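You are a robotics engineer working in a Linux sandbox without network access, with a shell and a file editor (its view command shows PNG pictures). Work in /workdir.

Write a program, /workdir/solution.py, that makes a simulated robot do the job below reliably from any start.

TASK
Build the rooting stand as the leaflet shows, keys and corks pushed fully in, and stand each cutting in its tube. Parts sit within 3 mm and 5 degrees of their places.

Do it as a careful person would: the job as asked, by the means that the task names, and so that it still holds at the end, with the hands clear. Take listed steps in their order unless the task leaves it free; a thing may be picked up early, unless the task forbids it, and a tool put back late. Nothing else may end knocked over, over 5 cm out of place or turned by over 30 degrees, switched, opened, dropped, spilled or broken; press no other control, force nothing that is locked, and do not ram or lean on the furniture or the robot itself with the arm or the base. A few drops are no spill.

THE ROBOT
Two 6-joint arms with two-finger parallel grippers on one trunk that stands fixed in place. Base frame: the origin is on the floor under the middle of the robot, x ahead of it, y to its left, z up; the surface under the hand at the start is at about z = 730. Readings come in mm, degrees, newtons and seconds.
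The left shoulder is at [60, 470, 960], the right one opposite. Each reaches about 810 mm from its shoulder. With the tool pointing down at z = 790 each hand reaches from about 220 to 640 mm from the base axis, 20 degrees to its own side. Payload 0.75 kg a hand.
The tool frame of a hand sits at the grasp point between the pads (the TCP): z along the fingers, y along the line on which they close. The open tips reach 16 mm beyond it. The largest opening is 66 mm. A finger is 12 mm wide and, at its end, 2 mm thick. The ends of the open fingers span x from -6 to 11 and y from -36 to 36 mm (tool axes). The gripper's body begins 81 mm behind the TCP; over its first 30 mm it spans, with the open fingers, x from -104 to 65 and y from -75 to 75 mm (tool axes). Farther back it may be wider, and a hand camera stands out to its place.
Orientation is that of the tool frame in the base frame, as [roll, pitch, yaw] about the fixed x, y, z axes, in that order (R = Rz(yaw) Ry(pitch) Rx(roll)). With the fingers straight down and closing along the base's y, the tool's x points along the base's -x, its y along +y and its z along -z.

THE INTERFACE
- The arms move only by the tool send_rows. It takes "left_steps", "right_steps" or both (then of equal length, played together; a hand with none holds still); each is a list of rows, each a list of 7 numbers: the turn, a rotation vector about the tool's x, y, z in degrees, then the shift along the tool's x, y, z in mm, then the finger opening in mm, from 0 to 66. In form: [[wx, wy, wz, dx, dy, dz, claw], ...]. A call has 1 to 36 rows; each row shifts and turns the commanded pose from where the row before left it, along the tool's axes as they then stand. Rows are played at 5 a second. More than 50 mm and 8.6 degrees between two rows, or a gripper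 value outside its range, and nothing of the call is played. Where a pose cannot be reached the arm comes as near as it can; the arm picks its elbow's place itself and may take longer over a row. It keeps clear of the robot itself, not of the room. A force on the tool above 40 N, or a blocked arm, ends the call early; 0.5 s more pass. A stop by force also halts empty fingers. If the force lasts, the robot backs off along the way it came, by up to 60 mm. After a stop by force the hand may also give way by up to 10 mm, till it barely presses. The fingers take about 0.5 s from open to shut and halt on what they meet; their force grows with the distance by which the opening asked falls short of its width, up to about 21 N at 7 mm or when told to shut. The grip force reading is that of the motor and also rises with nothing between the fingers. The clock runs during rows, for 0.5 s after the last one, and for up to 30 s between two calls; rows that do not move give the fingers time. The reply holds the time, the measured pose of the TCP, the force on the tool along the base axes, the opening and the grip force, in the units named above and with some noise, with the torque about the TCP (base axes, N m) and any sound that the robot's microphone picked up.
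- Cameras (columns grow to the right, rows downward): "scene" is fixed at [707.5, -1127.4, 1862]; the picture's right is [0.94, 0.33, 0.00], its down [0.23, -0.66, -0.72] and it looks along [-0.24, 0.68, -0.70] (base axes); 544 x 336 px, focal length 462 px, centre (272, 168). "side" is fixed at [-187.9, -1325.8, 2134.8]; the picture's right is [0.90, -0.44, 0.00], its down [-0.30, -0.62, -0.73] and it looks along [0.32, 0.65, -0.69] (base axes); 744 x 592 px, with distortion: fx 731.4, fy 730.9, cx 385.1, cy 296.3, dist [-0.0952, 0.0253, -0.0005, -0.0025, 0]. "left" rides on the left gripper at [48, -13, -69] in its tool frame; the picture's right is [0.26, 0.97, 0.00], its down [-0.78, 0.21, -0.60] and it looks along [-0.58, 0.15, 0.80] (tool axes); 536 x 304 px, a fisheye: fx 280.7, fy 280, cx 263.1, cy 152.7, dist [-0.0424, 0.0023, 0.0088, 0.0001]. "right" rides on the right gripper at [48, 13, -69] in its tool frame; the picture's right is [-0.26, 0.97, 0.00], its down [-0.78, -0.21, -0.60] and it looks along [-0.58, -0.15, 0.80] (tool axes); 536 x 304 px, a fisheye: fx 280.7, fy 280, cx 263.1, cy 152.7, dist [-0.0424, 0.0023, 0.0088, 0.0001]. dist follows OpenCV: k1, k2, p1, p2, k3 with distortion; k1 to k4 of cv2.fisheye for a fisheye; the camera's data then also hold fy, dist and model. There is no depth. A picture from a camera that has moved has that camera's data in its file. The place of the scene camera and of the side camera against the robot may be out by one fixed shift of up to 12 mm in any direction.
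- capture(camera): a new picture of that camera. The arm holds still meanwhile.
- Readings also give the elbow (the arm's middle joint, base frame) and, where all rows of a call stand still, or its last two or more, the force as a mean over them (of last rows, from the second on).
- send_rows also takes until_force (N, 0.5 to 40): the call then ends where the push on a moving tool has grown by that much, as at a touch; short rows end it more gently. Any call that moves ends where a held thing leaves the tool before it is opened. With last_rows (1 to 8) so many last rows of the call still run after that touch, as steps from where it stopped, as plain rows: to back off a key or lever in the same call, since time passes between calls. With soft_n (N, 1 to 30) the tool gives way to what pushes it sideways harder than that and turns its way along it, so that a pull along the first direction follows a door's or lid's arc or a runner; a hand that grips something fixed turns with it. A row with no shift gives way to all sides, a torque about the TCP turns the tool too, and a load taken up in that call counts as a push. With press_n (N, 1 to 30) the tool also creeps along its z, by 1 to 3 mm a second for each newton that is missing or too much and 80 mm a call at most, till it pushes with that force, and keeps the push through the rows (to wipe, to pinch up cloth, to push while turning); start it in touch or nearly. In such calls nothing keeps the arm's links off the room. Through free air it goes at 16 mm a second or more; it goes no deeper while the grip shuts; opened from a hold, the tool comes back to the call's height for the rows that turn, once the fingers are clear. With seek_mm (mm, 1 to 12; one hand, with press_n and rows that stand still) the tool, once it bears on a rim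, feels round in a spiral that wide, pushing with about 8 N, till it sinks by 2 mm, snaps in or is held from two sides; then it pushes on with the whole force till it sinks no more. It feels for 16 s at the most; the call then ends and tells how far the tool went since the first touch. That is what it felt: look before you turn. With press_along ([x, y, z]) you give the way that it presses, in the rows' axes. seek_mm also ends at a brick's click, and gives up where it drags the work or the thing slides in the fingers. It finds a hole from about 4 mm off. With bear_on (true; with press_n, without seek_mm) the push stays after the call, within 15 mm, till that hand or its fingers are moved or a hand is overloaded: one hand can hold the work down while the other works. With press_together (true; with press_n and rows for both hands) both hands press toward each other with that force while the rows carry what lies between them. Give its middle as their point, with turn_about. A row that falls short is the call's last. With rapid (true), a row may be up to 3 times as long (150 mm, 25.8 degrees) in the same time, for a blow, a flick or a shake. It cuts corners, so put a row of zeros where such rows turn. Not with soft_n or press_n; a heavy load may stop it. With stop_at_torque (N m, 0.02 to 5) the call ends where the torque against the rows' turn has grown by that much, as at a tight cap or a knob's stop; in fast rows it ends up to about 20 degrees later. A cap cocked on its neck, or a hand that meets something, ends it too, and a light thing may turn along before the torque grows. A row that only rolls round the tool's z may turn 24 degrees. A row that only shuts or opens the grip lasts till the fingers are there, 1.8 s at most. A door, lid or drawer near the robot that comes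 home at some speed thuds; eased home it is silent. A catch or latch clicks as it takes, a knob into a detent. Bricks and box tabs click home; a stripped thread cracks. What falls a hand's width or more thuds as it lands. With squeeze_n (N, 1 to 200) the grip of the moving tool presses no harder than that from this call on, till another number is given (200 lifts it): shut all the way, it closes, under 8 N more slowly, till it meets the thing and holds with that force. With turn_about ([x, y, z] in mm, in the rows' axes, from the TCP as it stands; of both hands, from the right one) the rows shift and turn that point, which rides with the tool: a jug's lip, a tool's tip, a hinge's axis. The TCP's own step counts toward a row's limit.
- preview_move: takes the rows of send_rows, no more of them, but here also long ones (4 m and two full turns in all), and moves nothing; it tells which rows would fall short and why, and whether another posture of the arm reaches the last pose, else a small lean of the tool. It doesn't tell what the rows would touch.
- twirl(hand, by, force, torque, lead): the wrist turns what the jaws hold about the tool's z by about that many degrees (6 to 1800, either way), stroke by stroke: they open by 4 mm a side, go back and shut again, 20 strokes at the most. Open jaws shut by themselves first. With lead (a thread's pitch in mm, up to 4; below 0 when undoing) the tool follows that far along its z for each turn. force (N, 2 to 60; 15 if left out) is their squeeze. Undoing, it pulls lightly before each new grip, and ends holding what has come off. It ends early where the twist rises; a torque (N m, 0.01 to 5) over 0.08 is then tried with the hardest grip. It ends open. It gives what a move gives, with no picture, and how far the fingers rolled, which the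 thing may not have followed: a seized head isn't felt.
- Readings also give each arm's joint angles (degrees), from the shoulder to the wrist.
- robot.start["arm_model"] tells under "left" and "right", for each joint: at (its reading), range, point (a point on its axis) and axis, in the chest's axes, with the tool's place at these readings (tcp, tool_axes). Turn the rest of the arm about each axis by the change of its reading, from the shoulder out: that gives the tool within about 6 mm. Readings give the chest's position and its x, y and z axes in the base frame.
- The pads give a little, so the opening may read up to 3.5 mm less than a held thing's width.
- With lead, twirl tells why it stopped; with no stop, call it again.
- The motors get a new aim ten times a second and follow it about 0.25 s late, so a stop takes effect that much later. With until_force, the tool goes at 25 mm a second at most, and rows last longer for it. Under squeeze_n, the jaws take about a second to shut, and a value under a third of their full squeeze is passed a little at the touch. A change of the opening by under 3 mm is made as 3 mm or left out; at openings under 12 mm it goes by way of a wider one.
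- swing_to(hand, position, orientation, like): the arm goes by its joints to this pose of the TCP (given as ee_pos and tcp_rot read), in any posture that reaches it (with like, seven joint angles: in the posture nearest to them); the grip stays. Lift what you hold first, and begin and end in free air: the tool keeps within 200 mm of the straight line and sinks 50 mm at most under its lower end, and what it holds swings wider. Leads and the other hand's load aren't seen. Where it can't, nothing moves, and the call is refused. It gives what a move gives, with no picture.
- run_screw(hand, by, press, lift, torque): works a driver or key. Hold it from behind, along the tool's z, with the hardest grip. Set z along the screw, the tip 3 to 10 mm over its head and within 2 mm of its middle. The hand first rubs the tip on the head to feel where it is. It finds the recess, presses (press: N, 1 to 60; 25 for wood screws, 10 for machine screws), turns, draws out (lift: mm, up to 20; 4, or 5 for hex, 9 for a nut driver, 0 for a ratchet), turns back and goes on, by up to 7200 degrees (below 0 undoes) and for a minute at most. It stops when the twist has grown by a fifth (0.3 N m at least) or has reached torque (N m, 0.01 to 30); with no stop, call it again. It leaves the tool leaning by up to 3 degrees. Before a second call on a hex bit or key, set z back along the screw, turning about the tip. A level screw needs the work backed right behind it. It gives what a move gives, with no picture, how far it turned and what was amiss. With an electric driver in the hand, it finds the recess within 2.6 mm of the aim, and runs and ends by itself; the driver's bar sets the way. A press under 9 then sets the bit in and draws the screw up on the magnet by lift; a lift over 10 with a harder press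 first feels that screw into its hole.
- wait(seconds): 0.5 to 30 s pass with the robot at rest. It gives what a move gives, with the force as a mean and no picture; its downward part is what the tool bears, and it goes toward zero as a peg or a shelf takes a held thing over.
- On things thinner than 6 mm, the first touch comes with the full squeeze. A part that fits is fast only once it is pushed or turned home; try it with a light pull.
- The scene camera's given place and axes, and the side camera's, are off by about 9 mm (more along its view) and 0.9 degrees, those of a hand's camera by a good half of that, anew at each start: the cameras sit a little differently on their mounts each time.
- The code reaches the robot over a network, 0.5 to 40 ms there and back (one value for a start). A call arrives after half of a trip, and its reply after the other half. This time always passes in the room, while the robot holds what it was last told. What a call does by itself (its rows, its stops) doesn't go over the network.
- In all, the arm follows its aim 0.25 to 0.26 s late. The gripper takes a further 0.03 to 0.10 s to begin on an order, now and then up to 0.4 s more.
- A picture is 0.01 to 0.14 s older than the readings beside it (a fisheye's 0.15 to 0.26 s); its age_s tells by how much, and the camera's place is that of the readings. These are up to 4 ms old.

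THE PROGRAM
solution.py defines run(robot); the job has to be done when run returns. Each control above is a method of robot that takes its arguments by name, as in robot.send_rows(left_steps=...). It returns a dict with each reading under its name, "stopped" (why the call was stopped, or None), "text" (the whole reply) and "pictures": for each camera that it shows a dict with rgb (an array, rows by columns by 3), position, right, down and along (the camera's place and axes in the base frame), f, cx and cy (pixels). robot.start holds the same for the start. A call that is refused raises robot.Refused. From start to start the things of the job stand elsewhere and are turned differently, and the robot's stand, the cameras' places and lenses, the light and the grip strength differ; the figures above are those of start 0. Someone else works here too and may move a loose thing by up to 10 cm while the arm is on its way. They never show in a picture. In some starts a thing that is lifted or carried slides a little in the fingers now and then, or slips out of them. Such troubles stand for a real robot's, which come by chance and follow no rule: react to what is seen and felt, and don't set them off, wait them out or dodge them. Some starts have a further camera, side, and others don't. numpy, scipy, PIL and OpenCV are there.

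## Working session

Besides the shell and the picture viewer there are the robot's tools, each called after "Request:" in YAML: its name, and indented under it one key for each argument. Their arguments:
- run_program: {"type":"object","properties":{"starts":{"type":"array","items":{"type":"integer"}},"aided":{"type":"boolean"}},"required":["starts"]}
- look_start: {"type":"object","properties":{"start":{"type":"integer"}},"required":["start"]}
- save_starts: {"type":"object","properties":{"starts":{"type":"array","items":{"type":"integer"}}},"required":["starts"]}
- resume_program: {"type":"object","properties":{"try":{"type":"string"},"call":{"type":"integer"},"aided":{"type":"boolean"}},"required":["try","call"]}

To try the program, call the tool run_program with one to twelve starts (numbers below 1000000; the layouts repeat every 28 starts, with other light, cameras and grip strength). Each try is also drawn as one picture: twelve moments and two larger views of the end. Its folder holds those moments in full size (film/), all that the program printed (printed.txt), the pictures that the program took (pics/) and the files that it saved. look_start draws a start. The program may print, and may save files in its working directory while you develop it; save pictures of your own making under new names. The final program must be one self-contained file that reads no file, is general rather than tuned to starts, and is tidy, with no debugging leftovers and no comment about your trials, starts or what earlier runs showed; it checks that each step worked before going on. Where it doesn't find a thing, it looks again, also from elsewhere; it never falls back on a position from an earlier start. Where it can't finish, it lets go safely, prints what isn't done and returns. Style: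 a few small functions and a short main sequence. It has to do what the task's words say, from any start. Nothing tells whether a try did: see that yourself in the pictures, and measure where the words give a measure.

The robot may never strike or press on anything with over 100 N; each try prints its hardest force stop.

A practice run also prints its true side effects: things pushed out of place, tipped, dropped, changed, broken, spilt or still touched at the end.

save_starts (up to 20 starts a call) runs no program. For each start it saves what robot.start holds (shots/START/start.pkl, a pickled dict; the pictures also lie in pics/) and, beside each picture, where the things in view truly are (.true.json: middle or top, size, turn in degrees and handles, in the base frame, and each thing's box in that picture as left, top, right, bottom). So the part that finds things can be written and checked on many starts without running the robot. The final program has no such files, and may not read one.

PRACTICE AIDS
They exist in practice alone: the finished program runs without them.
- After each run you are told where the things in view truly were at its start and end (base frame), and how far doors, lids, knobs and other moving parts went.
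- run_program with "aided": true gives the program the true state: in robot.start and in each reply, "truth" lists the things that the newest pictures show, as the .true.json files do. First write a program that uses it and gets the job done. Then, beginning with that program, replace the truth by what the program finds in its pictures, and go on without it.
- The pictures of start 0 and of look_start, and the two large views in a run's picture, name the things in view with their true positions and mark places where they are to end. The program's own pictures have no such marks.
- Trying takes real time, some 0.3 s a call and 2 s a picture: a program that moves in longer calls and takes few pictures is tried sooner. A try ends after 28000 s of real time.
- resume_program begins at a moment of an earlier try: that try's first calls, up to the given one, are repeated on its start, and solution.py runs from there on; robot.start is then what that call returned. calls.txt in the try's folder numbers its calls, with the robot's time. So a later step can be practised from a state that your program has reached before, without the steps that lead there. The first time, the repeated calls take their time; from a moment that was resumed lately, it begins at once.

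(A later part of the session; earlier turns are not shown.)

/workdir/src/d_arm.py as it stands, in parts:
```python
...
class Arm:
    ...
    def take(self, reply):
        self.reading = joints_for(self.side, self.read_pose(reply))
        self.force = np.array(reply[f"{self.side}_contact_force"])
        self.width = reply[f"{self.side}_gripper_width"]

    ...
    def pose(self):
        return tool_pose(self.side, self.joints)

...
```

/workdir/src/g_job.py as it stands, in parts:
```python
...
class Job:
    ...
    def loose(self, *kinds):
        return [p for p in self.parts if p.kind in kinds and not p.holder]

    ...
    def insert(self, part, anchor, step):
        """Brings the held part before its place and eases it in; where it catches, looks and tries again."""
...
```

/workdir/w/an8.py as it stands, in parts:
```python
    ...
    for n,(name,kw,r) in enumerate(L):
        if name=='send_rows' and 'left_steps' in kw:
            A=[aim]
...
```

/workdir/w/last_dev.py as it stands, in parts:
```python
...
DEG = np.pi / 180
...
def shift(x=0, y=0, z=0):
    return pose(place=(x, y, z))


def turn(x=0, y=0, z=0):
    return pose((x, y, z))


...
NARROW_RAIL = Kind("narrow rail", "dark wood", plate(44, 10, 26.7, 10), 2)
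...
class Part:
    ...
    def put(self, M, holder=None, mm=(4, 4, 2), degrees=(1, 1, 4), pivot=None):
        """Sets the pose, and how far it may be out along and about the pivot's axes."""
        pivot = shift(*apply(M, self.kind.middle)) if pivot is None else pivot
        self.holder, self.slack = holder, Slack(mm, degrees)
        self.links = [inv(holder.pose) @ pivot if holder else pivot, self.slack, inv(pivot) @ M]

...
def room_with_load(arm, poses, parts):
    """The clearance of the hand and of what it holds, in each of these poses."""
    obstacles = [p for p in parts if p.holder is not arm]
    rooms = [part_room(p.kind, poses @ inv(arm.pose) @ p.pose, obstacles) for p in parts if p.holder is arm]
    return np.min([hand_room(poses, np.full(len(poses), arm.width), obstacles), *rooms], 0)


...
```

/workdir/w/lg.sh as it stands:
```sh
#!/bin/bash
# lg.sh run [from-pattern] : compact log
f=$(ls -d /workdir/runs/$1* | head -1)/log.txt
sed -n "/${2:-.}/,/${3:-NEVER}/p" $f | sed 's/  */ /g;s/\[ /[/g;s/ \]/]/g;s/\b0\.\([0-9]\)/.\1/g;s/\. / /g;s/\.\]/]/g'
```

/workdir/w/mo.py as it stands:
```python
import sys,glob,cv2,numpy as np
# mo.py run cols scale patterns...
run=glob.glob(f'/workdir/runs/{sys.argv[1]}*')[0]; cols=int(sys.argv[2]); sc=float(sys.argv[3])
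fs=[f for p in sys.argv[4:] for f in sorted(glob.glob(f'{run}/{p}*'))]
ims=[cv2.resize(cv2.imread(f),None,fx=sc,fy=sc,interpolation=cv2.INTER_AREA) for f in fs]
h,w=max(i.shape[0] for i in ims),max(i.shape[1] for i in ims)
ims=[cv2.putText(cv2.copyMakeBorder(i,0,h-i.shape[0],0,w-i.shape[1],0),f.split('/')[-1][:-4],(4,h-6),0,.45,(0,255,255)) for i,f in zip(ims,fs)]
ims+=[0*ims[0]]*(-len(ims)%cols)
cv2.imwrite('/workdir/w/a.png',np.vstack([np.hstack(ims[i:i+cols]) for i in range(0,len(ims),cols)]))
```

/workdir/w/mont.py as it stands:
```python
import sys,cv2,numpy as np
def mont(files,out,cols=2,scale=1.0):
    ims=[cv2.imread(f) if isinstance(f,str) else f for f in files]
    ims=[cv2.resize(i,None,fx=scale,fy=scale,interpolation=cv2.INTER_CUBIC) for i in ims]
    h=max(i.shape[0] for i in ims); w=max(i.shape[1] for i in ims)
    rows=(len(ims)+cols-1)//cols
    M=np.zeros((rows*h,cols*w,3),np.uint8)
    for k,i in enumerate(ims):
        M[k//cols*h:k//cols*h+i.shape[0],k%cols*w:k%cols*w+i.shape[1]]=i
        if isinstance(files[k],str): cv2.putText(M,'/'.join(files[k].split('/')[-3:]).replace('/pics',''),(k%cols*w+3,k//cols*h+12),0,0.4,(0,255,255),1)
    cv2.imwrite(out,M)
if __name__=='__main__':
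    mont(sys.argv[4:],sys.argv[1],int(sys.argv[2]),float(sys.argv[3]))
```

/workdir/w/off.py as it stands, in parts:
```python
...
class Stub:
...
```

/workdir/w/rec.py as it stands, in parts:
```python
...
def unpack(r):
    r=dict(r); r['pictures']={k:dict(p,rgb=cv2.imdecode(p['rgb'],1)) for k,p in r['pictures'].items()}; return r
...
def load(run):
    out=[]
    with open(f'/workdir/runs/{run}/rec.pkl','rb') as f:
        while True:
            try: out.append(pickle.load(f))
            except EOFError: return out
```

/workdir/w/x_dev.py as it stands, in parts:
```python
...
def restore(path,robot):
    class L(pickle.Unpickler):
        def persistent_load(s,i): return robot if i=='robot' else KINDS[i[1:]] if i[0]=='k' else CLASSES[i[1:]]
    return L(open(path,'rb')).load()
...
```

View /workdir/w/a.png

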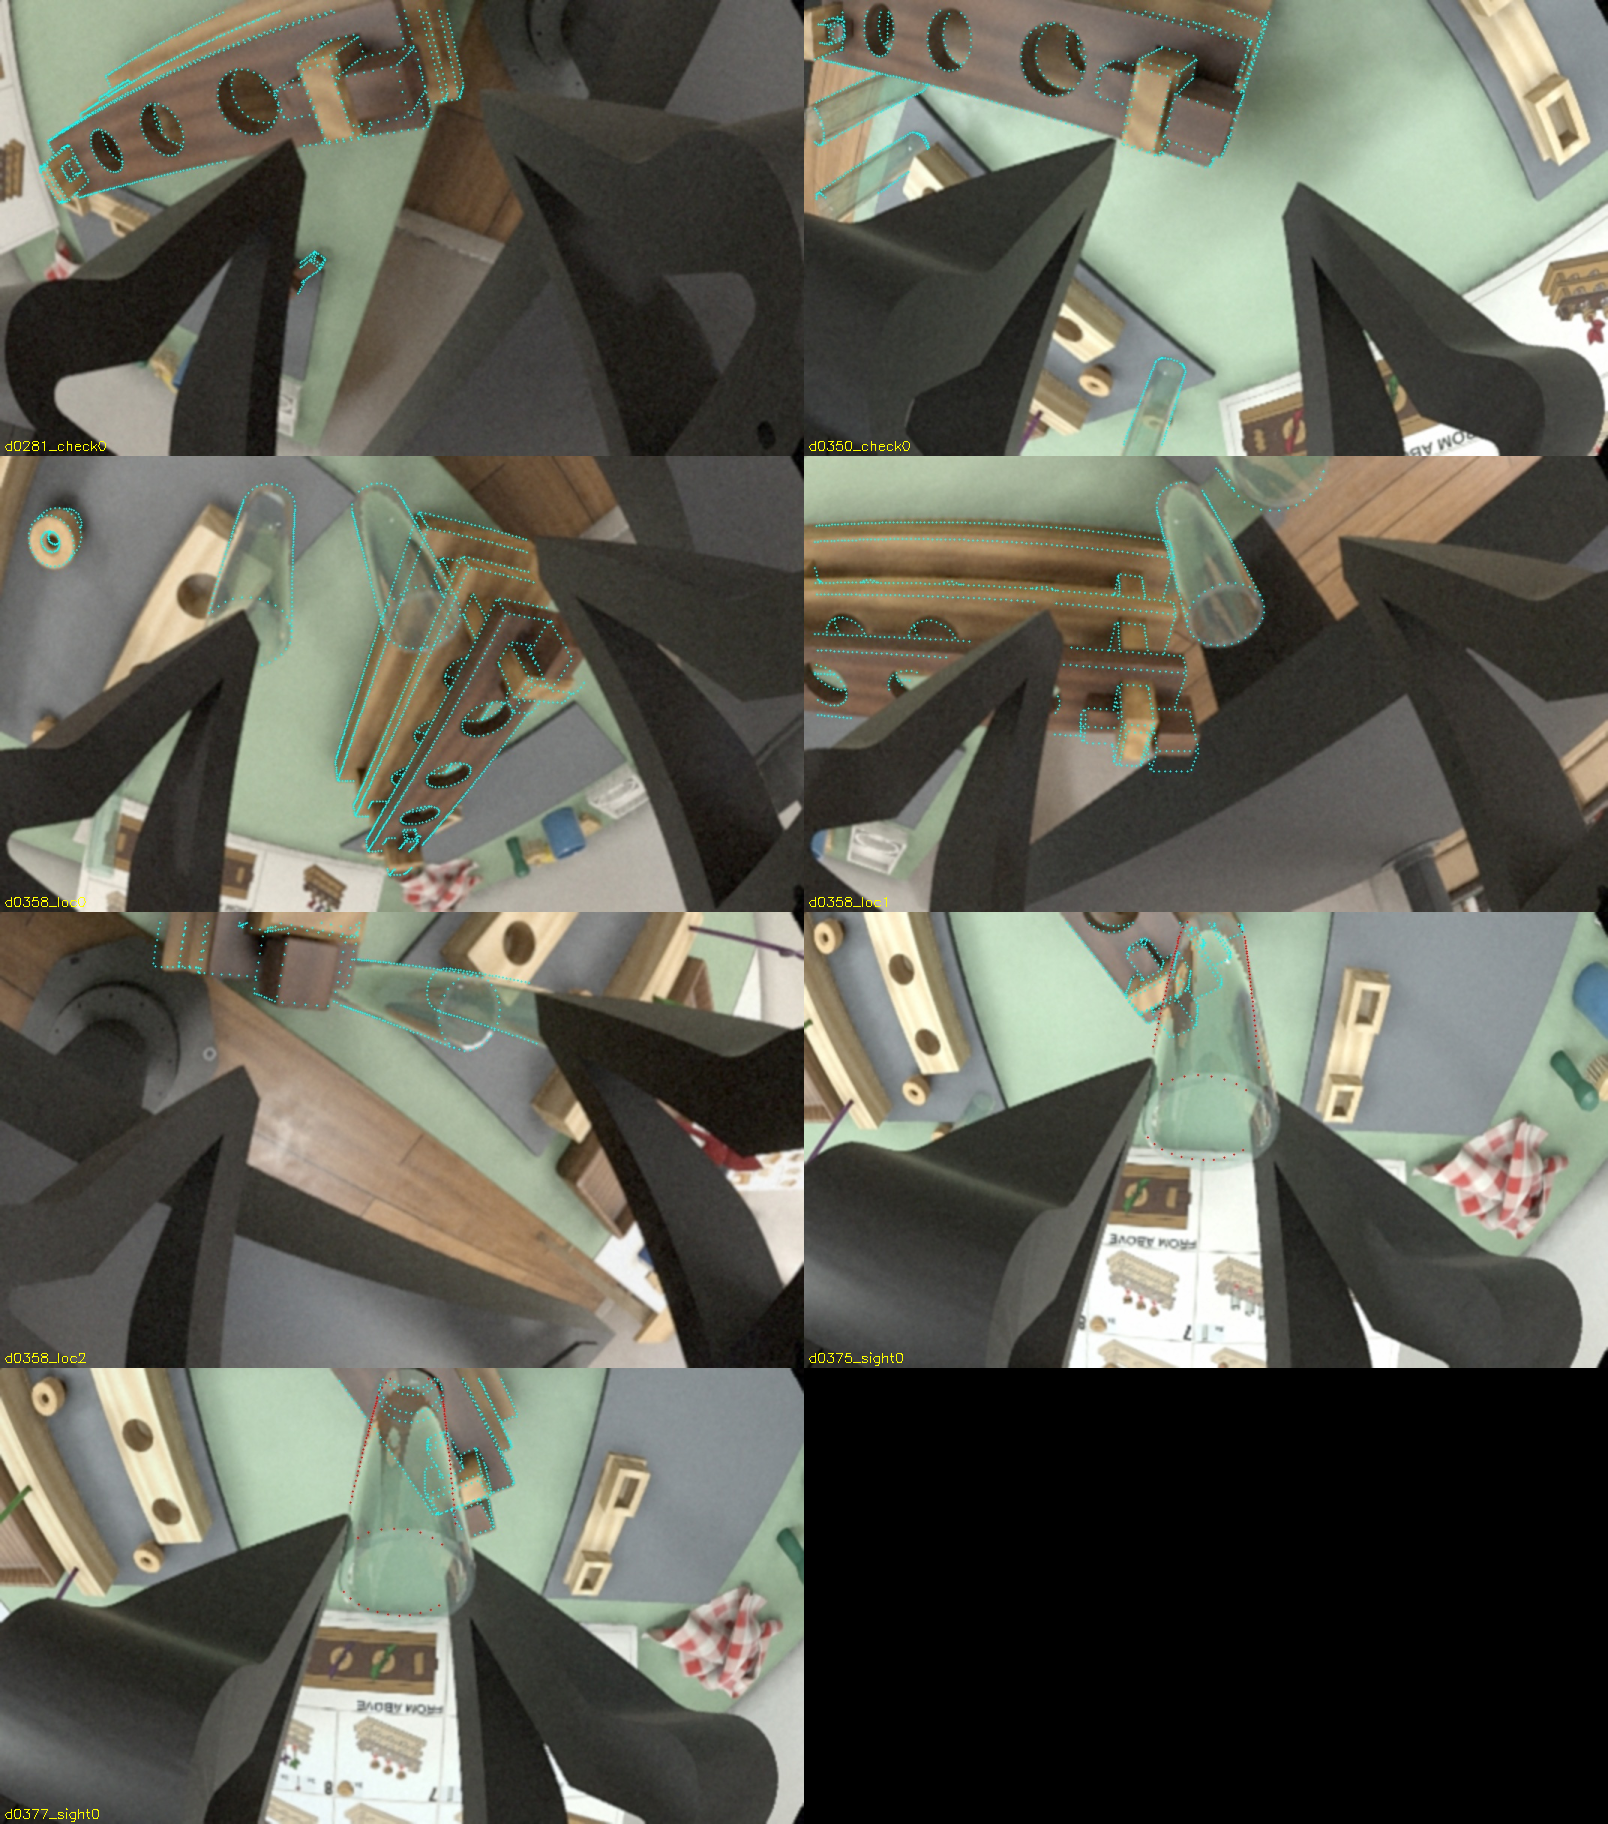

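```bash
cd /workdir; cat w/h1.py w/rec.py; ls runs/013_start21/pics | sed -n '60,75p'; w/lg.sh 013_start26 "stage 7" "Traceback" | grep -v "line" | cut -c1-200
```

```text
exec(open('/workdir/w/off.py').read()); exec(open('/workdir/w/x_dev.py').read())
L=rec.load('010_start26'); rb=Stub(None); n,_,job=restore('runs/010_start26/ck2.pkl',rb); arm=job.arms[0]
def view(i): rb.next=rec.unpack(L[i][2]); arm.take(L[i-1][2]); return arm.look()
g=grasps(UPRIGHT)[0]; g=[t for t in g[:72] if t[2,2]<-.999][0]
for idx in((106,),(106,108),(110,),(117,),(127,),(160,162),(164,),(174,)):
    vs=[view(i) for i in idx]; p=Part(UPRIGHT,arm.pose@inv(g),arm); t=time.time(); find_in_hand(p,vs)
    print(idx,round(p.match,2),dpose(inv(arm.pose)@p.pose@shift(z=58),inv(g)@shift(z=58)),round(time.time()-t,1))
import pickle,time,cv2,numpy as np
def pack(r):
    r=dict(r); r['pictures']={k:dict(p,rgb=cv2.imencode('.png',p['rgb'])[1]) for k,p in (r.get('pictures') or {}).items()}; return r
def unpack(r):
    r=dict(r); r['pictures']={k:dict(p,rgb=cv2.imdecode(p['rgb'],1)) for k,p in r['pictures'].items()}; return r
class Rec:
    def __init__(s,robot): s.robot=robot; s.start=robot.start; s.Refused=robot.Refused; s.f=open('rec.pkl','wb'); s.n=0; s.last=robot.start; s.truth={}; s.log('start',{},robot.start)
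    def log(s,name,kw,r): pickle.dump((name,kw,pack(r)),s.f); s.f.flush()
    def __getattr__(s,name):
        def call(**kw):
            r=getattr(s.robot,name)(**kw); s.n+=1; s.log(name,kw,r); s.last=r; return r
        return call
def load(run):
    out=[]
    with open(f'/workdir/runs/{run}/rec.pkl','rb') as f:
        while True:
            try: out.append(pickle.load(f))
            except EOFError: return out
068_right.png
070_right.json
070_right.png
076_left.json
076_left.png
091_right.json
091_right.png
093_right.json
093_right.png
096_right.json
096_right.png
101_left.json
101_left.png
103_left.json
103_left.png
105_left.json
[293] ==== stage 7 cpu 69
[294] grip 66 66.0 
[296] go left [-23.7 34.5 105.1 -36.2 74.6 27.1] err [-1.3 2.2 -.2]
[298] go left [-49.3 4.9 137.9 -7.2 22.6 -13.1] err [1 -2.1 1.8]
[300] go left [-58.3 23.1 108.1 8.9 62 -93.3] err [-.1 .7 -2.7]
[301] search key []
[301] located key (273,205,9)t0h162
[302] grip 33.6 33.9 
[304] go left [-46.9 23.5 112.4 -6 52.7 154.9] err [.2 .7 -1]
[314] grip 0 12.9 
[314] took key comfort .68 w13.6 lean 10 (271,206,5)t1h163
[316] go left [-37.3 41.4 65.4 -9.5 77.3 114.4] err [.6 1.3 1.7]
[317] sight [140.5 45.6 111.7] z[-0 -.4] h179.8 m0.70 hand [-7.4 -.4 24.3] base (344,16,-0)t0h30 .69 TRUE 
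[318] go left [-39.5 52.5 48.1 -9.3 82.6 111.2] err [-1.5 -1.1 -.1]
[319] sight [132.3 .5 94.1] z[4.4 -0] h179.2 m0.60 hand [-8.2 -.7 22.2] base (345,15,-1)t0h30 .71 TRUE key[133 -0 103]t1 
[330] sight [123.3 -1 86.9] z[-.5 .3] h-178.8 m0.70 hand [-7.4 -.5 21.9] base (344,15,-1)t0h30 .76 TRUE key[123 -1 97]t1 
[340] sight [121.3 -.8 86.8] z[1.2 .4] h-179.8 m0.64 hand [-7.8 -.4 21.9] base (344,15,-1)t0h30 .75 TRUE key[121 -1 97]t2 
[347] sight [120.7 .6 86.9] z[-.3 -.3] h-179.8 m0.64 hand [-7.8 -.5 21.8] base (344,15,-1)t0h30 .74 TRUE key[120 0 97]t1 
[355] sight [114.7 -.2 85.7] z[-1.3 -.2] h-179.4 m0.65 hand [-7.9 -.3 22.6] base (344,15,-1)t0h30 .73 TRUE key[114 0 97]t1 
[360] grip 33.6 33.9 
[362] checked [106.8 -.2 85.9] z[-.4 -.5] h-177.3 m0.48 base .71 TRUE key[112 0 97]t3 
[363] grip 53.55279117749011 54.0 
[364] go left [-41 52.1 45.7 -13.3 86.9 19.8] err [-.2 -1 -.9]
[372] grip 0 29.7 
[373] grip 41.7 41.7 
[374] grip 0 29.7 
[375] grip 41.7 41.7 
[377] checked [96 .1 86.5] z[.3 -.1] h179.5 m0.65 base .69 TRUE key[96 1 97]t0 
[377] ck 8
[377] ==== stage 8 cpu 75
[378] grip 66 65.4 
[380] go right [36.3 23.5 100.8 36 57.8 -13.8] err [-.2 -2.1 -5]
[382] go right [63.8 36.1 72.9 -12.6 79.7 67] err [-.4 1.8 -.8]
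[384] go right [43.2 57 38.7 20.8 106 105.1] err [1.2 -2.7 -1.1]
[385] search tube []
[385] located tube (338,-83,-1)t0h83
[386] grip 45.6 45.9 
[388] go left [-65.4 54.8 40.6 4.9 75.9 150.8] err [-.6 -2.4 .5]
[394] grip 0 24.6 
[394] took tube comfort .78 w25.6 lean 10 (337,-84,-0)t0h-37
[397] go left [-46.8 51.8 29.7 -9.6 95.5 -108.5] err [2.3 0 3.5]
[399] go left [-50 27.1 73.9 -9.6 75.8 -108.3] err [-1.3 .2 -2.1]
[400] sight [29.6 38.1 117.7] z[-.8 .9] h-150.6 m0.72 hand [-12 -2.2 96.3] base (345,17,-1)t0h31 .60 TRUE 
[401] go left [-48.1 38 59.6 -10.1 80.4 -107.5] err [1.5 1.1 -1.4]
[402] sight [53.4 1.5 96.9] z[-.1 -.3] h-149.8 m0.80 hand [-11.9 -2.2 96] base (346,16,-1)t0h31 .60 TRUE tube[54 1 146]t0 
[429] sight [62.5 5.1 -6] z[-6.7 -3.3] h-150.3 m0.76 hand [-25.3 -3.2 106.5] base (345,16,-1)t0h30 .62 TRUE tube[52 0 56]t0 
[430] grip 45.6 45.3 
[432] checked [62.7 5.1 -7.2] z[-6.6 -3.3] h-150.3 m0.74 base .66 TRUE tube[51 -0 56]t0 
[432] ck 9
[432] ==== stage 9 cpu 97
[432] grip 66 65.4 
[434] go right [24.4 2.4 132.7 37.6 54.7 -30.5] err [-1.2 .6 -5.6]
[436] go right [73.6 18.3 108.7 -21.9 75.8 23.4] err [-2.5 2.1 1.3]
[438] go right [46.8 29.8 89.1 8.3 90 74.7] err [3 -1.3 .4]
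[439] search tube ['(256,-216,-1)t0h67 .69+.30']
[439] located tube (256,-216,-1)t0h67
[440] grip 45.6 45.6 
[441] go right [53 6.3 123.3 0 50.4 -59] err [-.3 -.9 -.7]
[447] grip 0 24.3 
[447] took tube comfort .99 w25.6 lean 0 (254,-217,-2)t1h112
[449] go right [64.1 42.4 46.5 -.1 91.1 -26.2] err [-1 .4 -.6]
[450] sight [-39.9 23.1 120.5] z[-.6 -.1] h59.9 m0.69 hand [3.3 -.1 96.8] base (346,18,-1)t0h30 .67 TRUE tube[-39 26 171]t1 
[451] go right [59.9 51.8 33.4 -.1 95.4 -30.5] err [2 -2.6 -2]
[452] sight [1.1 -4.3 94.7] z[.6 .8] h59.7 m0.74 hand [3.6 .1 97.2] base (345,18,-1)t0h30 .64 TRUE tube[1 -2 146]t1 
[482] sight [11.8 15 18.7] z[-8.9 -12.2] h60.0 m0.72 hand [-15 -2.5 102.3] base (346,18,-0)t0h30 .63 TRUE tube[1 2 75]t0 
[491] sight [-6.5 -8.2 36] z[-2.2 .5] h58.7 m0.73 hand [-14.5 -5.7 102.6] base (333,-7,-0)t0h31 .58 TRUE tube[-1 -2 95]t1 
[493] Traceback (most recent call last):
```

```bash
cd /workdir; w/lg.sh 013_start1/ "stage 5" "Traceback" | cut -c1-200 | head -50; tail -22 runs/013_start11/log.txt | cut -c1-150
```

```text
    self.go(arm, joints_for(arm.side, move.start @ move.grasp @ shift(z=-35)))
    ~~~~~~~^^^^^^^^^^^^^^^^^^^^^^^^^^^^^^^^^^^^^^^^^^^^^^^^^^^^^^^^^^^^^^^^^^^
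  File "solution.py", line 1290, in g
    r=f(*a,**k); after(r,*a,**k); return r
  File "solution.py", line 1047, in go
    if not arm.follow(route(arm, joints, self.parts)):
           ~~~~~~~~~~^^^^^^^^^^^^^^^^^^^^^^^^^^^^^^^^
  File "solution.py", line 576, in follow
    done = self.send([*aims, aims[-1]], **options)
  File "solution.py", line 1290, in g
    r=f(*a,**k); after(r,*a,**k); return r
  File "solution.py", line 562, in send
    reply = self.robot.send_rows(**{f"{self.side}_steps": rows}, **options)
  File "/workdir/w/rec.py", line 11, in call
    r=getattr(s.robot,name)(**kw); s.n+=1; s.log(name,kw,r); s.last=r; return r
           ~~~~~~~~~~~~^^
Refused: row 30 steps farther than a row can; nothing moved
sed: can't read /workdir/runs/013_start1/calls.txt/log.txt: Not a directory
```

```bash
cd /workdir; cat w/off.py; python3 - <<'E'
import sys; sys.path.insert(0,'w'); import rec,cv2,numpy as np
L=rec.load('013_start26')
print([t for t in L[402][2]['truth'] if 'tube' in t['name']])
ims=[]
for run,i,c in (('013_start26',402,None),('013_start26',452,None),('013_start26',429,None),('013_start26',482,None),('013_start26',389,None),('013_start26',442,None)):
    r=rec.unpack(L[i][2]); p=list(r['pictures'].values())[0]['rgb']
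    ims.append(cv2.resize(p[0:220,150:390,::-1],None,fx=2.5,fy=2.5,interpolation=cv2.INTER_CUBIC))
cv2.imwrite('w/a.png',np.vstack([np.hstack(ims[:3]),np.hstack(ims[3:])]))
E
```

```text
# offline helpers
import sys,pickle,time,types,os,glob; sys.path.insert(0,'/workdir/w')
import rec,build
from mont import mont
exec(compile(build.source(),'solution_src','exec'))
np.set_printoptions(precision=2,suppress=True,linewidth=170)
class Stub:
    def __init__(s,start): s.start=start
    def capture(s,camera): return s.next
KN={'stand base':BASE,'wide rail':WIDE_RAIL,'narrow rail':NARROW_RAIL,'stand upright':UPRIGHT,'tenon key':KEY,'rooting tube':TUBE,'cork collar':CORK,**{k.name:k for k in CUTTINGS}}
def survey_run(s): return sorted(glob.glob(f'/workdir/runs/00[789]_start{s}'))[-1].split('/')[-1]
def load_views(run,n=None):
    L=rec.load(run); robot=Stub(rec.unpack(L[0][2])); arms={s:Arm(robot,s) for s in SHOULDERS}; views=[]; truth={}
    for name,kw,r in L[1:]:
        if name=='capture':
            robot.next=rec.unpack(r); views.append(arms[kw['camera']].look()); views[-1].truth=r.get('truth')
            for t in r.get('truth') or []: truth[(t['name'],tuple(t['centre']))]=t
            if len(views)==n: break
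        elif 'left_ee_pos' in r:
            for a in arms.values(): a.take(r)
    return arms,views,list(truth.values())
def truth_part(t):
    k=KN[t['name']]; c=k.middle if k not in CUTTINGS else (k.bulk.low+k.bulk.high)/2
    return Part(k,shift(*t['centre'])@turn(z=t['yaw']*DEG)@shift(*-c))
def draw(v,parts,scale=2,gamma=.7):
    im=cv2.resize((255*(np.clip(v.rgb[...,::-1],0,255)/255)**gamma).astype(np.uint8),None,fx=scale,fy=scale,interpolation=cv2.INTER_CUBIC)
    for p in parts:
        P,_=seen_edges(v,p,parts)
        for u in (v.project(apply(p.pose_in(v),P))+.5)*scale-.5: cv2.circle(im,(int(round(u[0])),int(round(u[1]))),1 if scale>2 else 0,(255,255,0),-1)
    return im
def crop(v,parts,c,r=45,scale=4):
    im=draw(v,parts,scale); u=(v.project(np.array(c,float))*scale).astype(int); im=cv2.copyMakeBorder(im,*[r*scale]*4,0)
    return im[max(u[1],0):max(u[1],0)+2*r*scale,max(u[0],0):max(u[0],0)+2*r*scale]
def ortho(v,M,xr,yr,ppm=5,gamma=.7,tick=10):
    x,y=np.meshgrid(np.arange(*xr,1/ppm),np.arange(yr[1],yr[0],-1/ppm)); uv=v.project(apply(M,np.stack([x,y,0*x],-1).reshape(-1,3))).reshape(*x.shape,2).astype(np.float32)
    im=cv2.remap((255*(v.rgb[...,::-1]/255)**gamma).astype(np.uint8),uv[...,0],uv[...,1],cv2.INTER_CUBIC)
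    for t in range(int(np.ceil(xr[0]/tick))*tick,int(xr[1]),tick):
        X=int((t-xr[0])*ppm); cv2.line(im,(X,0),(X,8),(255,255,0)); cv2.putText(im,str(t),(X-8,18),0,.3,(255,255,0))
    for t in range(int(np.ceil(yr[0]/tick))*tick,int(yr[1]),tick):
        Y=int((yr[1]-t)*ppm); cv2.line(im,(0,Y),(8,Y),(255,255,0)); cv2.putText(im,str(t),(10,Y+3),0,.3,(255,255,0))
    return im
def calvec(a): return np.r_[[s.x.sum()/DEG for s in a.offsets],a.mount[1].x[:3],a.mount[1].x[3:]/DEG]
def calibrated(s):
    arms,views,truth=load_views(survey_run(s)); c=pickle.load(open(f'/workdir/w/cal_{s}.pkl','rb'))
    for h,a in arms.items():
        for x,y in zip((*a.offsets,a.mount[1]),c['cal'][h]): x.x=y
        learn_colours(a,[v for v in views if v.arm is a])
    for v,x in zip(views,c['hs']): v.hand_slack.x=x; v.update(); v.mask_fingers()
    K={k.name:k for k in(*KN.values(),LEFT_MAT,RIGHT_MAT,LEAFLET,TRAY)}; parts=[Part(K[n],M) for n,M in c['parts']]
    b=[p for p in parts if p.kind is BASE][0]; d=b.middle-[t for t in truth if t['name']=='stand base'][0]['centre']
    for t in truth: t['centre']=list(t['centre']+d)
    return arms,views,truth,parts
[{'name': 'rooting tube', 'centre': [393.0, 45.0, 876.0], 'size': [26.0, 26.0, 100.0], 'yaw': -22.0, 'tilt': 0, 'foot_top_z': [826.0, 926.0]}, {'name': 'rooting tube', 'centre': [258.0, -217.0, 780.0], 'size': [26.0, 26.0, 100.0], 'yaw': -118.0, 'tilt': 0, 'foot_top_z': [730.0, 830.0]}, {'name': 'rooting tube', 'centre': [421.0, -194.0, 788.0], 'size': [26.0, 26.0, 100.0], 'yaw': 11.0, 'tilt': 0, 'foot_top_z': [738.0, 838.0]}]
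```

View /workdir/w/a.png

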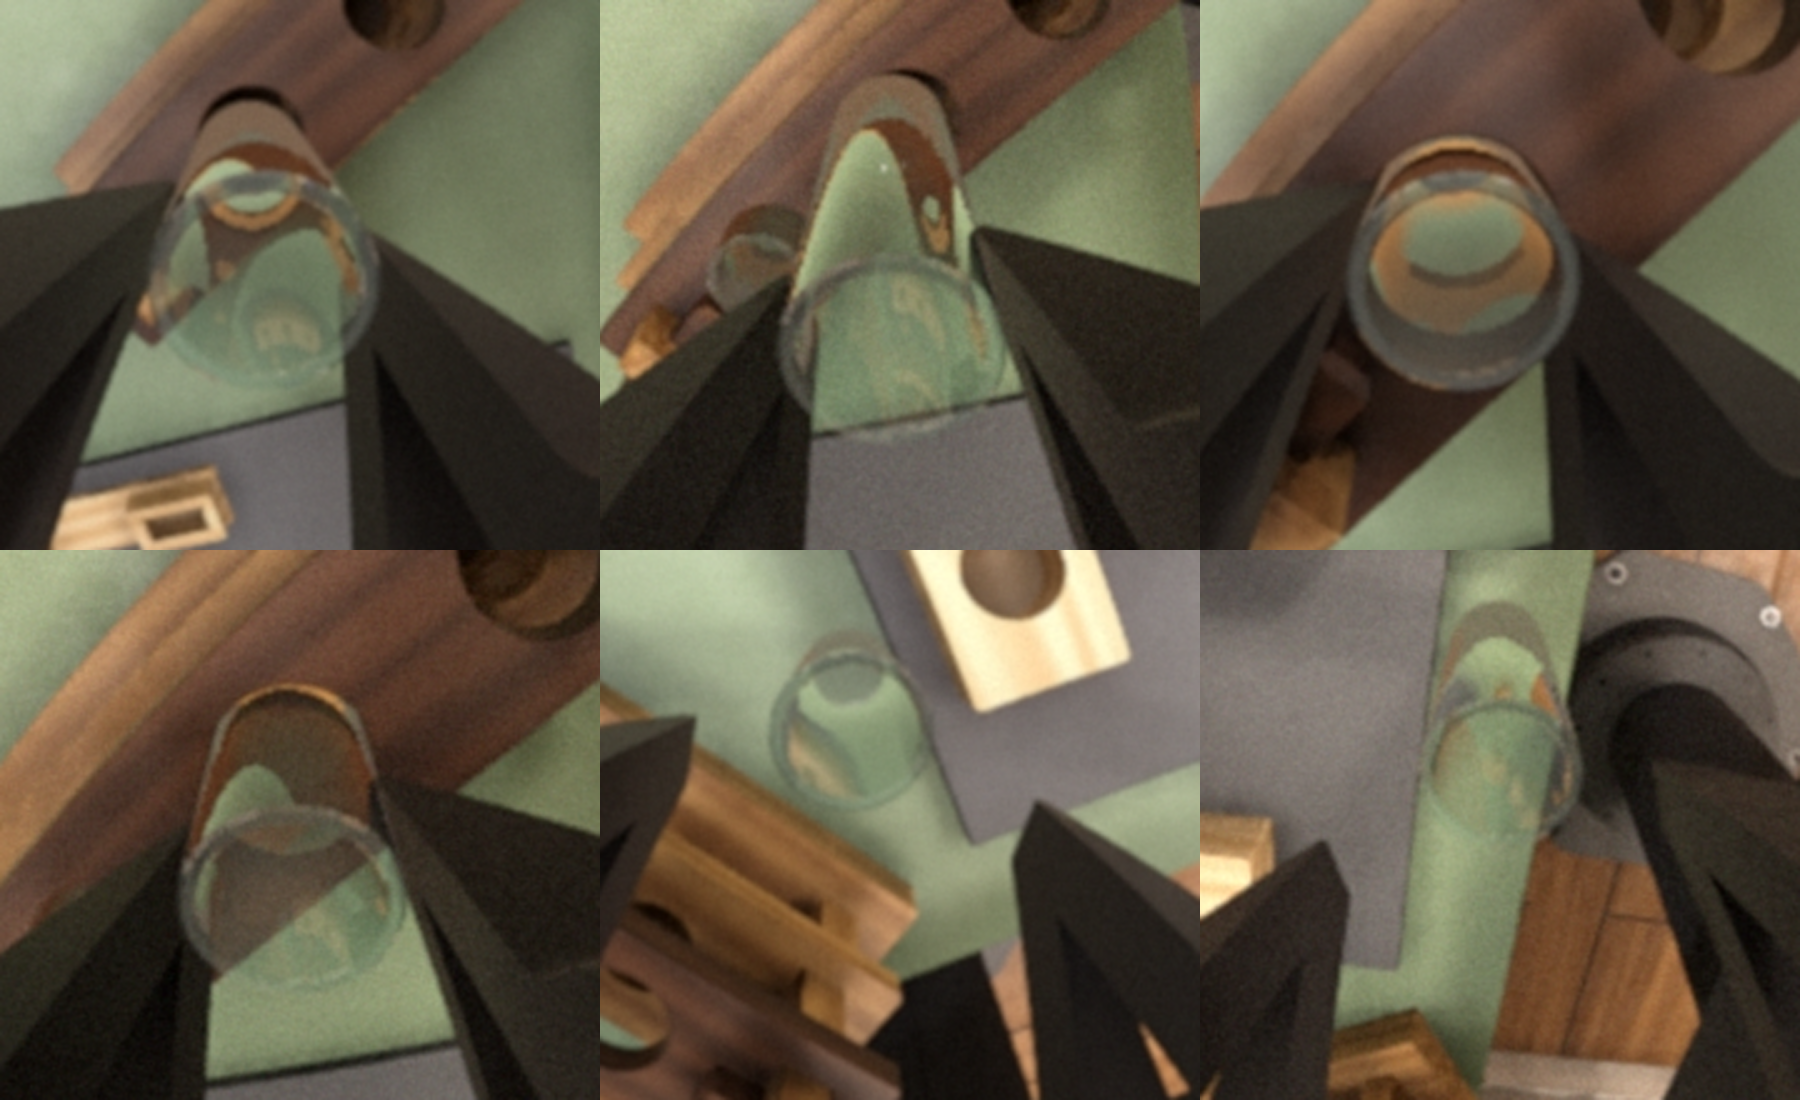

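```bash
cd /workdir; sed -i 's|f=$(ls -d /workdir/runs/$1\* \| head -1)/log.txt|f=$(ls -d /workdir/runs/$1* \| sort \| head -1)/log.txt|' w/lg.sh; w/lg.sh 013_start1 "stage 5" "Traceback" | cut -c1-200 | head -48; python3 - <<'E'
import glob
print(sorted(glob.glob('/workdir/runs/013_start1/d0[12]*'))[-14:])
E
```

```text
[185] ==== stage 5 cpu 62
[185] grip 66 66.0 
[186] go left [-43.9 39.1 64.2 10.8 87.2 -75.4] err [-.7 1.3 -.8]
[188] go left [-5.6 48.6 60.6 -40.1 92.5 -89.4] err [-2 1.9 0]
[190] go left [-11.4 14.9 110.6 -37.1 54.3 10.7] err [-.8 -2 3.1]
[191] search narrow rail ['(464,222,9)t0h179 .73+.65']
[191] located narrow rail (464,222,9)t0h179
[192] grip 64.0 66.0 
[193] go left [-31.3 37.9 87 0 55 -30.1] err [-1.9 -2.4 -1.5]
[195] line [.1 1 -1.4 .4 .2 .1] F [1.3 -.7 3.8] 
[196] line [-.2 -.2 .9 -.2 -.1 .1] F [8.8 -6 -5.1] 
[197] line [.9 1.3 .4 .3 -.2 0] F [-7.2 5.1 4.3] 
[198] line [.7 -.1 .1 -.1 -.2 .1] F [2.2 -1.3 .2] 
[199] grip 0 43.0 
[199] took narrow rail comfort .68 w44.0 lean 0 (464,221,9)t0h-1
[200] line [.1 -.4 1 .1 .1 -.1] F [.6 -.3 -5.9] 
[201] go left [-57.2 54.1 36 -.1 89.9 -87.3] err [-.7 -.5 -2.8]
[203] go left [-56.7 30.8 78.5 -.1 70.6 -86.8] err [1 -1.1 -.1]
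[204] sight [9.2 43.1 155.7] z[41.4 1.4] h-.2 m0.61 hand [-4.3 -0 2] base (346,21,0)t0h30 .57 TRUE 
[205] go left [-73.2 51.2 61.4 44.6 83.8 -114.3] err [1.1 .3 -.5]
[206] sight [-3.7 -1.2 109] z[7.6 .3] h0.7 m0.71 hand [7.5 0 5.8] base (345,21,-1)t0h30 .49 TRUE 
[207] line [.1 -1.5 1.5 -.2 .3 -0] F [-2.7 11.3 3.4] 
[208] line [.1 -1 1.2 -.3 .1 .1] F [1.6 -8.6 2.5] 
[209] line [.1 -.9 1.2 -.3 .1 0] F [.9 -6 1.3] 
[210] line [.4 -.4 1.2 -.2 -.1 .1] F [1.6 -4.7 2.7] 
[211] line [.3 -0 1.7 -.4 -.3 .2] F [-.8 1.3 7.7] 
[212] line [1 -.7 4.1 -.2 -.1 -.2] F [-3.7 10.9 8.1] 
[214] line [.2 -.9 3.7 -.2 -0 -.1] F [-1.1 -4 8.8] 
[216] sight [6.5 -1 105.5] z[2.1 1.1] h-.4 m0.71 hand [7.5 -.3 12.3] base (345,21,0)t0h30 .02 TRUE 
[217] line [-0 .1 -.2 .2 .2 -.2] F [-3 11.7 3.1] 
[218] line [1.1 -.5 4.3 -.1 -.3 -.2] F [-2.8 8.6 8.2] 
[220] line [1.1 -1.6 3.9 -.3 -.3 -.2] F [-3.7 11.8 8.3] 
[222] sight [2 -0 109.4] z[-.1 .3] h-.3 m0.74 hand [7.4 -.5 12.5] base (345,21,0)t0h30 .02 TRUE 
[223] line [.3 .7 -1.2 .8 .2 0] F [-4.2 12.6 2.8] 
[224] line [.3 .4 -2 .2 .2 -.1] F [3.1 -17.2 -4.8] 
[225] line [-.1 1.8 -1.3 .1 0 .2] F [.6 -1.2 -5.7] 
[226] line [.2 .8 -1.3 .1 .1 0] F [-.6 3.1 -.6] 
[227] line [1.6 -2.2 3.2 -.7 -.3 -.3] F [-4.2 13.2 6.7] 
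[229] line [1.3 -.8 4.1 -.5 -.2 .1] F [-3.7 14.1 6.8] 
[231] sight [1.8 -.6 109.2] z[.1 .2] h-.1 m0.74 hand [7.4 -.6 12.4] base (345,21,0)t0h30 .02 TRUE 
[232] line [1.2 .1 -.2 .2 .1 -.1] F [-2.1 10 .4] 
[233] line [.6 1.6 -1.5 .1 -.1 .3] F [4.1 -17.6 -6.2] 
[234] line [.8 .5 -.2 .2 .1 0] F [-.7 2.9 -3.3] 
[235] line [.4 -1.2 2.3 -.6 -.6 -.2] F [.1 -.5 9] 
[236] line [.5 -.6 3.9 -.4 -.2 0] F [-3.8 13.6 5.8] 
[238] line [1.2 -.2 3.9 -.3 -.2 -.2] F [-3.4 14.2 5.6] 
[240] sight [2.2 .7 109.2] z[.2 .5] h0.1 m0.72 hand [7.3 -.8 12.6] base (345,21,0)t0h30 .02 TRUE 
[241] line [.9 .7 -.8 .2 0 .2] F [-3.6 14.6 3] 
['/workdir/runs/013_start1/d0185_check0.jpg', '/workdir/runs/013_start1/d0191_loc0.jpg', '/workdir/runs/013_start1/d0191_loc1.jpg', '/workdir/runs/013_start1/d0191_loc2.jpg', '/workdir/runs/013_start1/d0204_sight0.jpg', '/workdir/runs/013_start1/d0206_sight0.jpg', '/workdir/runs/013_start1/d0216_sight0.jpg', '/workdir/runs/013_start1/d0222_sight0.jpg', '/workdir/runs/013_start1/d0231_sight0.jpg', '/workdir/runs/013_start1/d0240_sight0.jpg', '/workdir/runs/013_start1/d0249_sight0.jpg', '/workdir/runs/013_start1/d0257_sight0.jpg', '/workdir/runs/013_start1/d0265_sight0.jpg', '/workdir/runs/013_start1/d0272_sight0.jpg']
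```

```bash
cd /workdir; python3 w/mo.py 013_start1 2 .7 d0204 d0206 d0216 d0231 && python3 - <<'E'
import sys; sys.path.insert(0,'/workdir/w'); import rec,cv2,numpy as np
L=rec.load('013_start1')
ims=[list(rec.unpack(L[i][2])['pictures'].values())[0]['rgb'][...,::-1] for i in (194,202)]
a=cv2.imread('/workdir/w/a.png'); b=np.hstack(ims); b=cv2.resize(b,(a.shape[1],a.shape[0]//2)); cv2.imwrite('/workdir/w/a.png',np.vstack([b,a]))
print([(i,L[i][2]['left_gripper_width'],L[i][2]['time_s']) for i in range(198,208) if 'left_gripper_width' in L[i][2]])
E
```

```text
[(198, 66.0, 355.3), (199, 43.0, 356.8), (200, 43.0, 358.6), (201, 43.0, 362.0), (203, 43.0, 364.2), (205, 43.0, 368.5), (207, 43.0, 371.1)]
```

View /workdir/w/a.png

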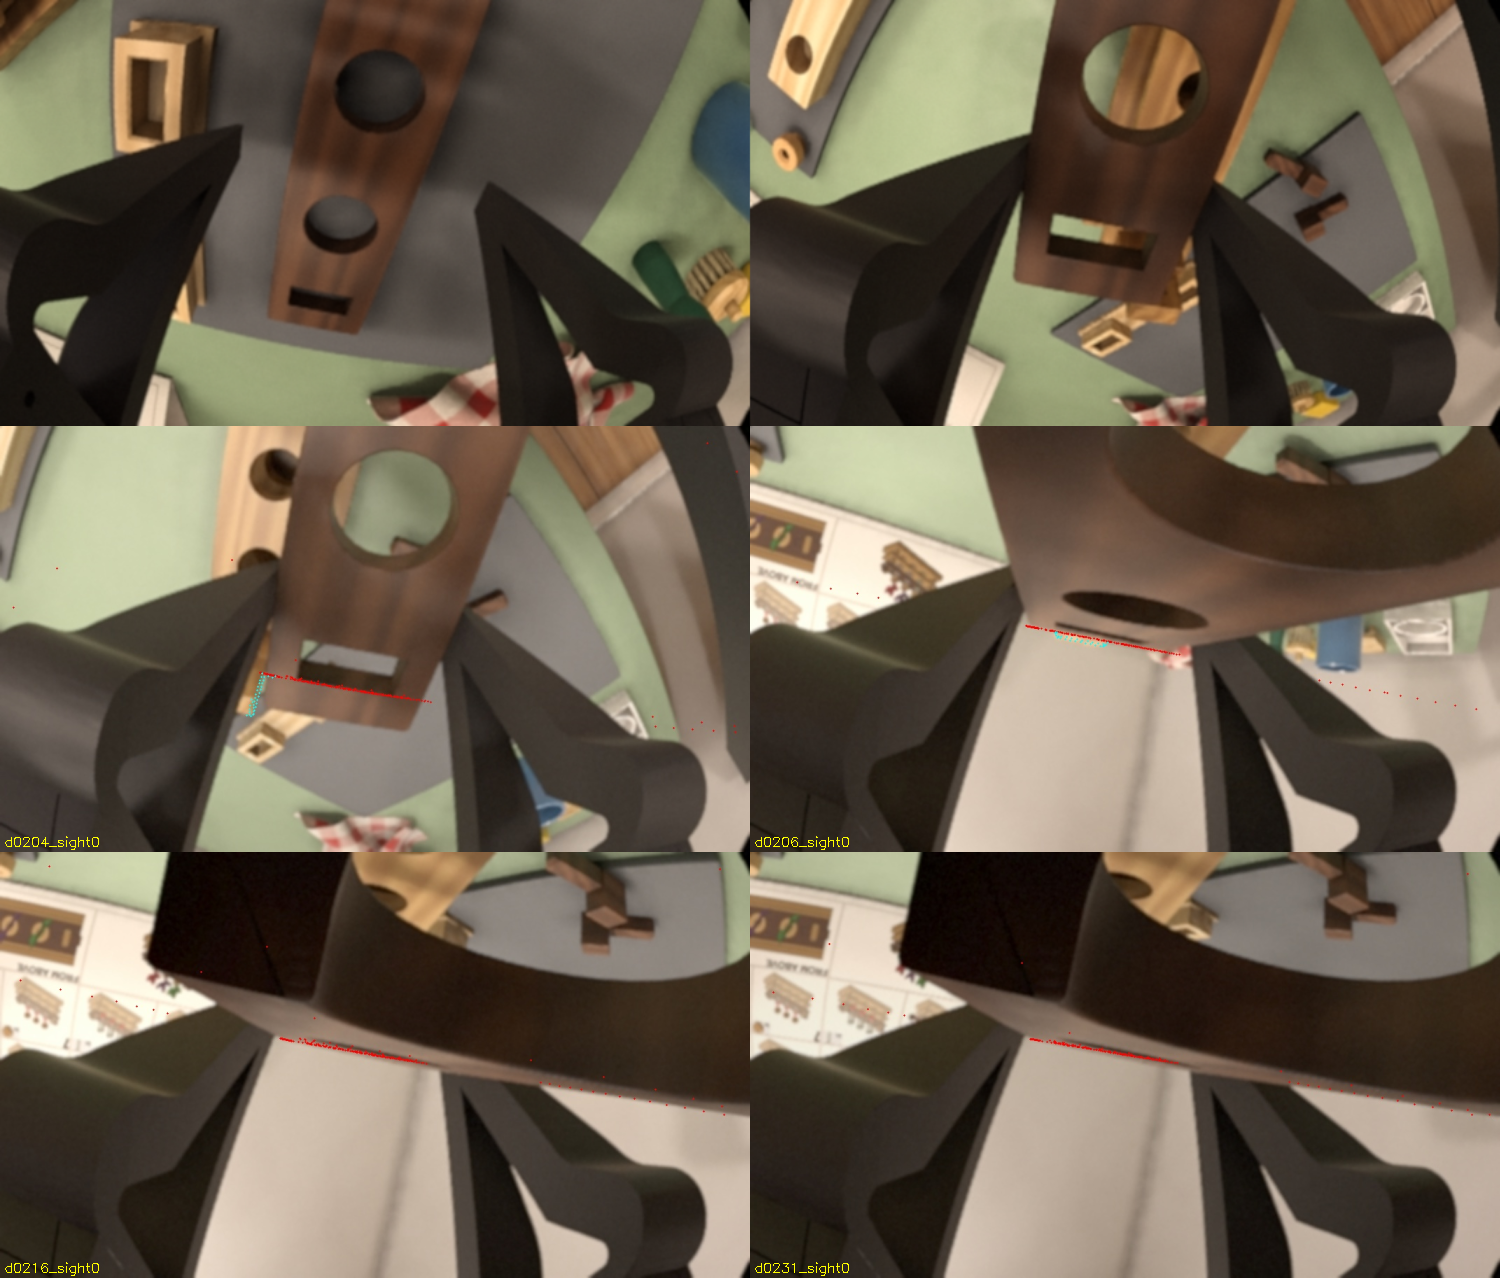

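```bash
cd /workdir; cat > w/h2.py <<'E'
exec(open('/workdir/w/off.py').read()); exec(open('/workdir/w/x_dev.py').read())
L=rec.load('013_start1'); rb=Stub(None); n,_,job=restore('runs/013_start1/ck5.pkl',rb); arm=job.arms[0]
arm.take(L[199][2]); rail=job.loose(NARROW_RAIL)[0]; rail.put(shift(464,221,739)@turn(z=-DEG),arm)
arm.take(L[200][2]); M=arm.pose; poses=[]
for r in L[201][1]['left_steps']:
    M=M@pose(np.radians(r[:3]),r[3:6]); poses.append(M)
poses=np.array(poses); print(np.c_[poses[:,:3,3],room_with_load(arm,poses,job.parts)])
for i in range(194,204): print(i,L[i][0],L[i][2].get('time_s'),[(t['centre'],t['yaw'],t.get('tilt')) for t in L[i][2].get('truth') or [] if 'narrow' in t['name']], L[i][2].get('left_torque'),L[i][2].get('left_gripper_force'))
print(L[201][2]['text'])
E
python3 w/h2.py; ls runs/013_start1/film
```

```text
[[472.8 217.6 819.6  24. ]
 [478.4 214.5 840.9  24. ]
 [479.6 182.  853.6  24. ]
 [473.4 154.2 848.   24. ]
 [467.7 124.8 858.8  15.9]
 [459.   96.2 870.   16.9]
 [447.5  68.8 881.4  24. ]
 [433.3  42.9 893.   24. ]
 [416.6  18.6 904.7  24. ]
 [397.5  -3.7 916.4  24. ]
 [376.2 -23.8 928.1  24. ]
 [373.7 -22.2 902.7  24. ]
 [371.4 -18.  874.8  20.3]
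 [371.4 -18.  874.8  20.3]]
194 capture None [([416.0, 218.0, 743.0], -1.0, 0)] None None
195 send_rows 352.2 [([391.0, 216.0, 743.0], -1.0, 0)] [0.09, 0.14, 0.02] 0.1
196 send_rows 353.2 [([391.0, 216.0, 743.0], -1.0, 0)] [0.03, 0.1, 0.05] 0.1
197 send_rows 354.3 [([391.0, 216.0, 743.0], -1.0, 0)] [0.06, 0.21, 0.04] 0.1
198 send_rows 355.3 [([391.0, 216.0, 743.0], -1.0, 0)] [0.15, 0.15, -0.02] 0.1
199 send_rows 356.8 [([390.0, 220.0, 744.0], 1.0, 0)] [0.07, 0.13, 0.0] 30.8
200 send_rows 358.6 [([391.0, 219.0, 789.0], 1.0, 0)] [-0.07, -0.22, 0.0] 30.9
201 send_rows 362.0 [([306.0, -58.0, 873.0], 31.0, 2)] [-0.21, -0.1, -0.02] 30.2
202 capture None [([306.0, -58.0, 873.0], 31.0, 2)] None None
203 send_rows 364.2 [([263.0, 20.0, 875.0], 31.0, 2)] [0.18, 0.1, 0.06] 31.4
time_s: 362.0
left_ee_pos: [372.8, -22.3, 884.5]
left_tcp_rot: [-179.1, 1.1, -150.1]
left_contact_force: [-11.7, 18.2, -2.4]
left_torque: [-0.21, -0.1, -0.02]
left_gripper_width: 43.0
left_gripper_force: 30.2
left_joint angles: [57.9, 55.1, 0.0, 34.7, -1.0, 89.3, 87.8]
left_elbow: [208.9, 232.8, 1083.0]
right_ee_pos: [354.4, -576.3, 1096.3]
right_tcp_rot: [-178.7, 11.4, 162.9]
right_contact_force: [-0.5, -0.6, 0.5]
right_torque: [-0.01, -0.03, 0.03]
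right_gripper_width: 66.0
right_gripper_force: 0.0
right_joint angles: [-19.3, -16.0, 0.0, 100.8, -0.9, 83.8, -2.1]
right_elbow: [36.1, -461.8, 1265.1]
left joints allow a turn about the tool's z of: [260.0, -80.0]
chest position: [0.0, -0.0, 960.0]
chest axes: [[1.0, 0.0, 0.0], [0.0, 1.0, 0.0], [0.0, 0.0, 1.0]]
00_0s.png
01_25s.png
02_47s.png
03_69s.png
04_119s.png
05_143s.png
06_183s.png
07_216s.png
08_268s.png
09_316s.png
10_392s.png
11_459s.png
```

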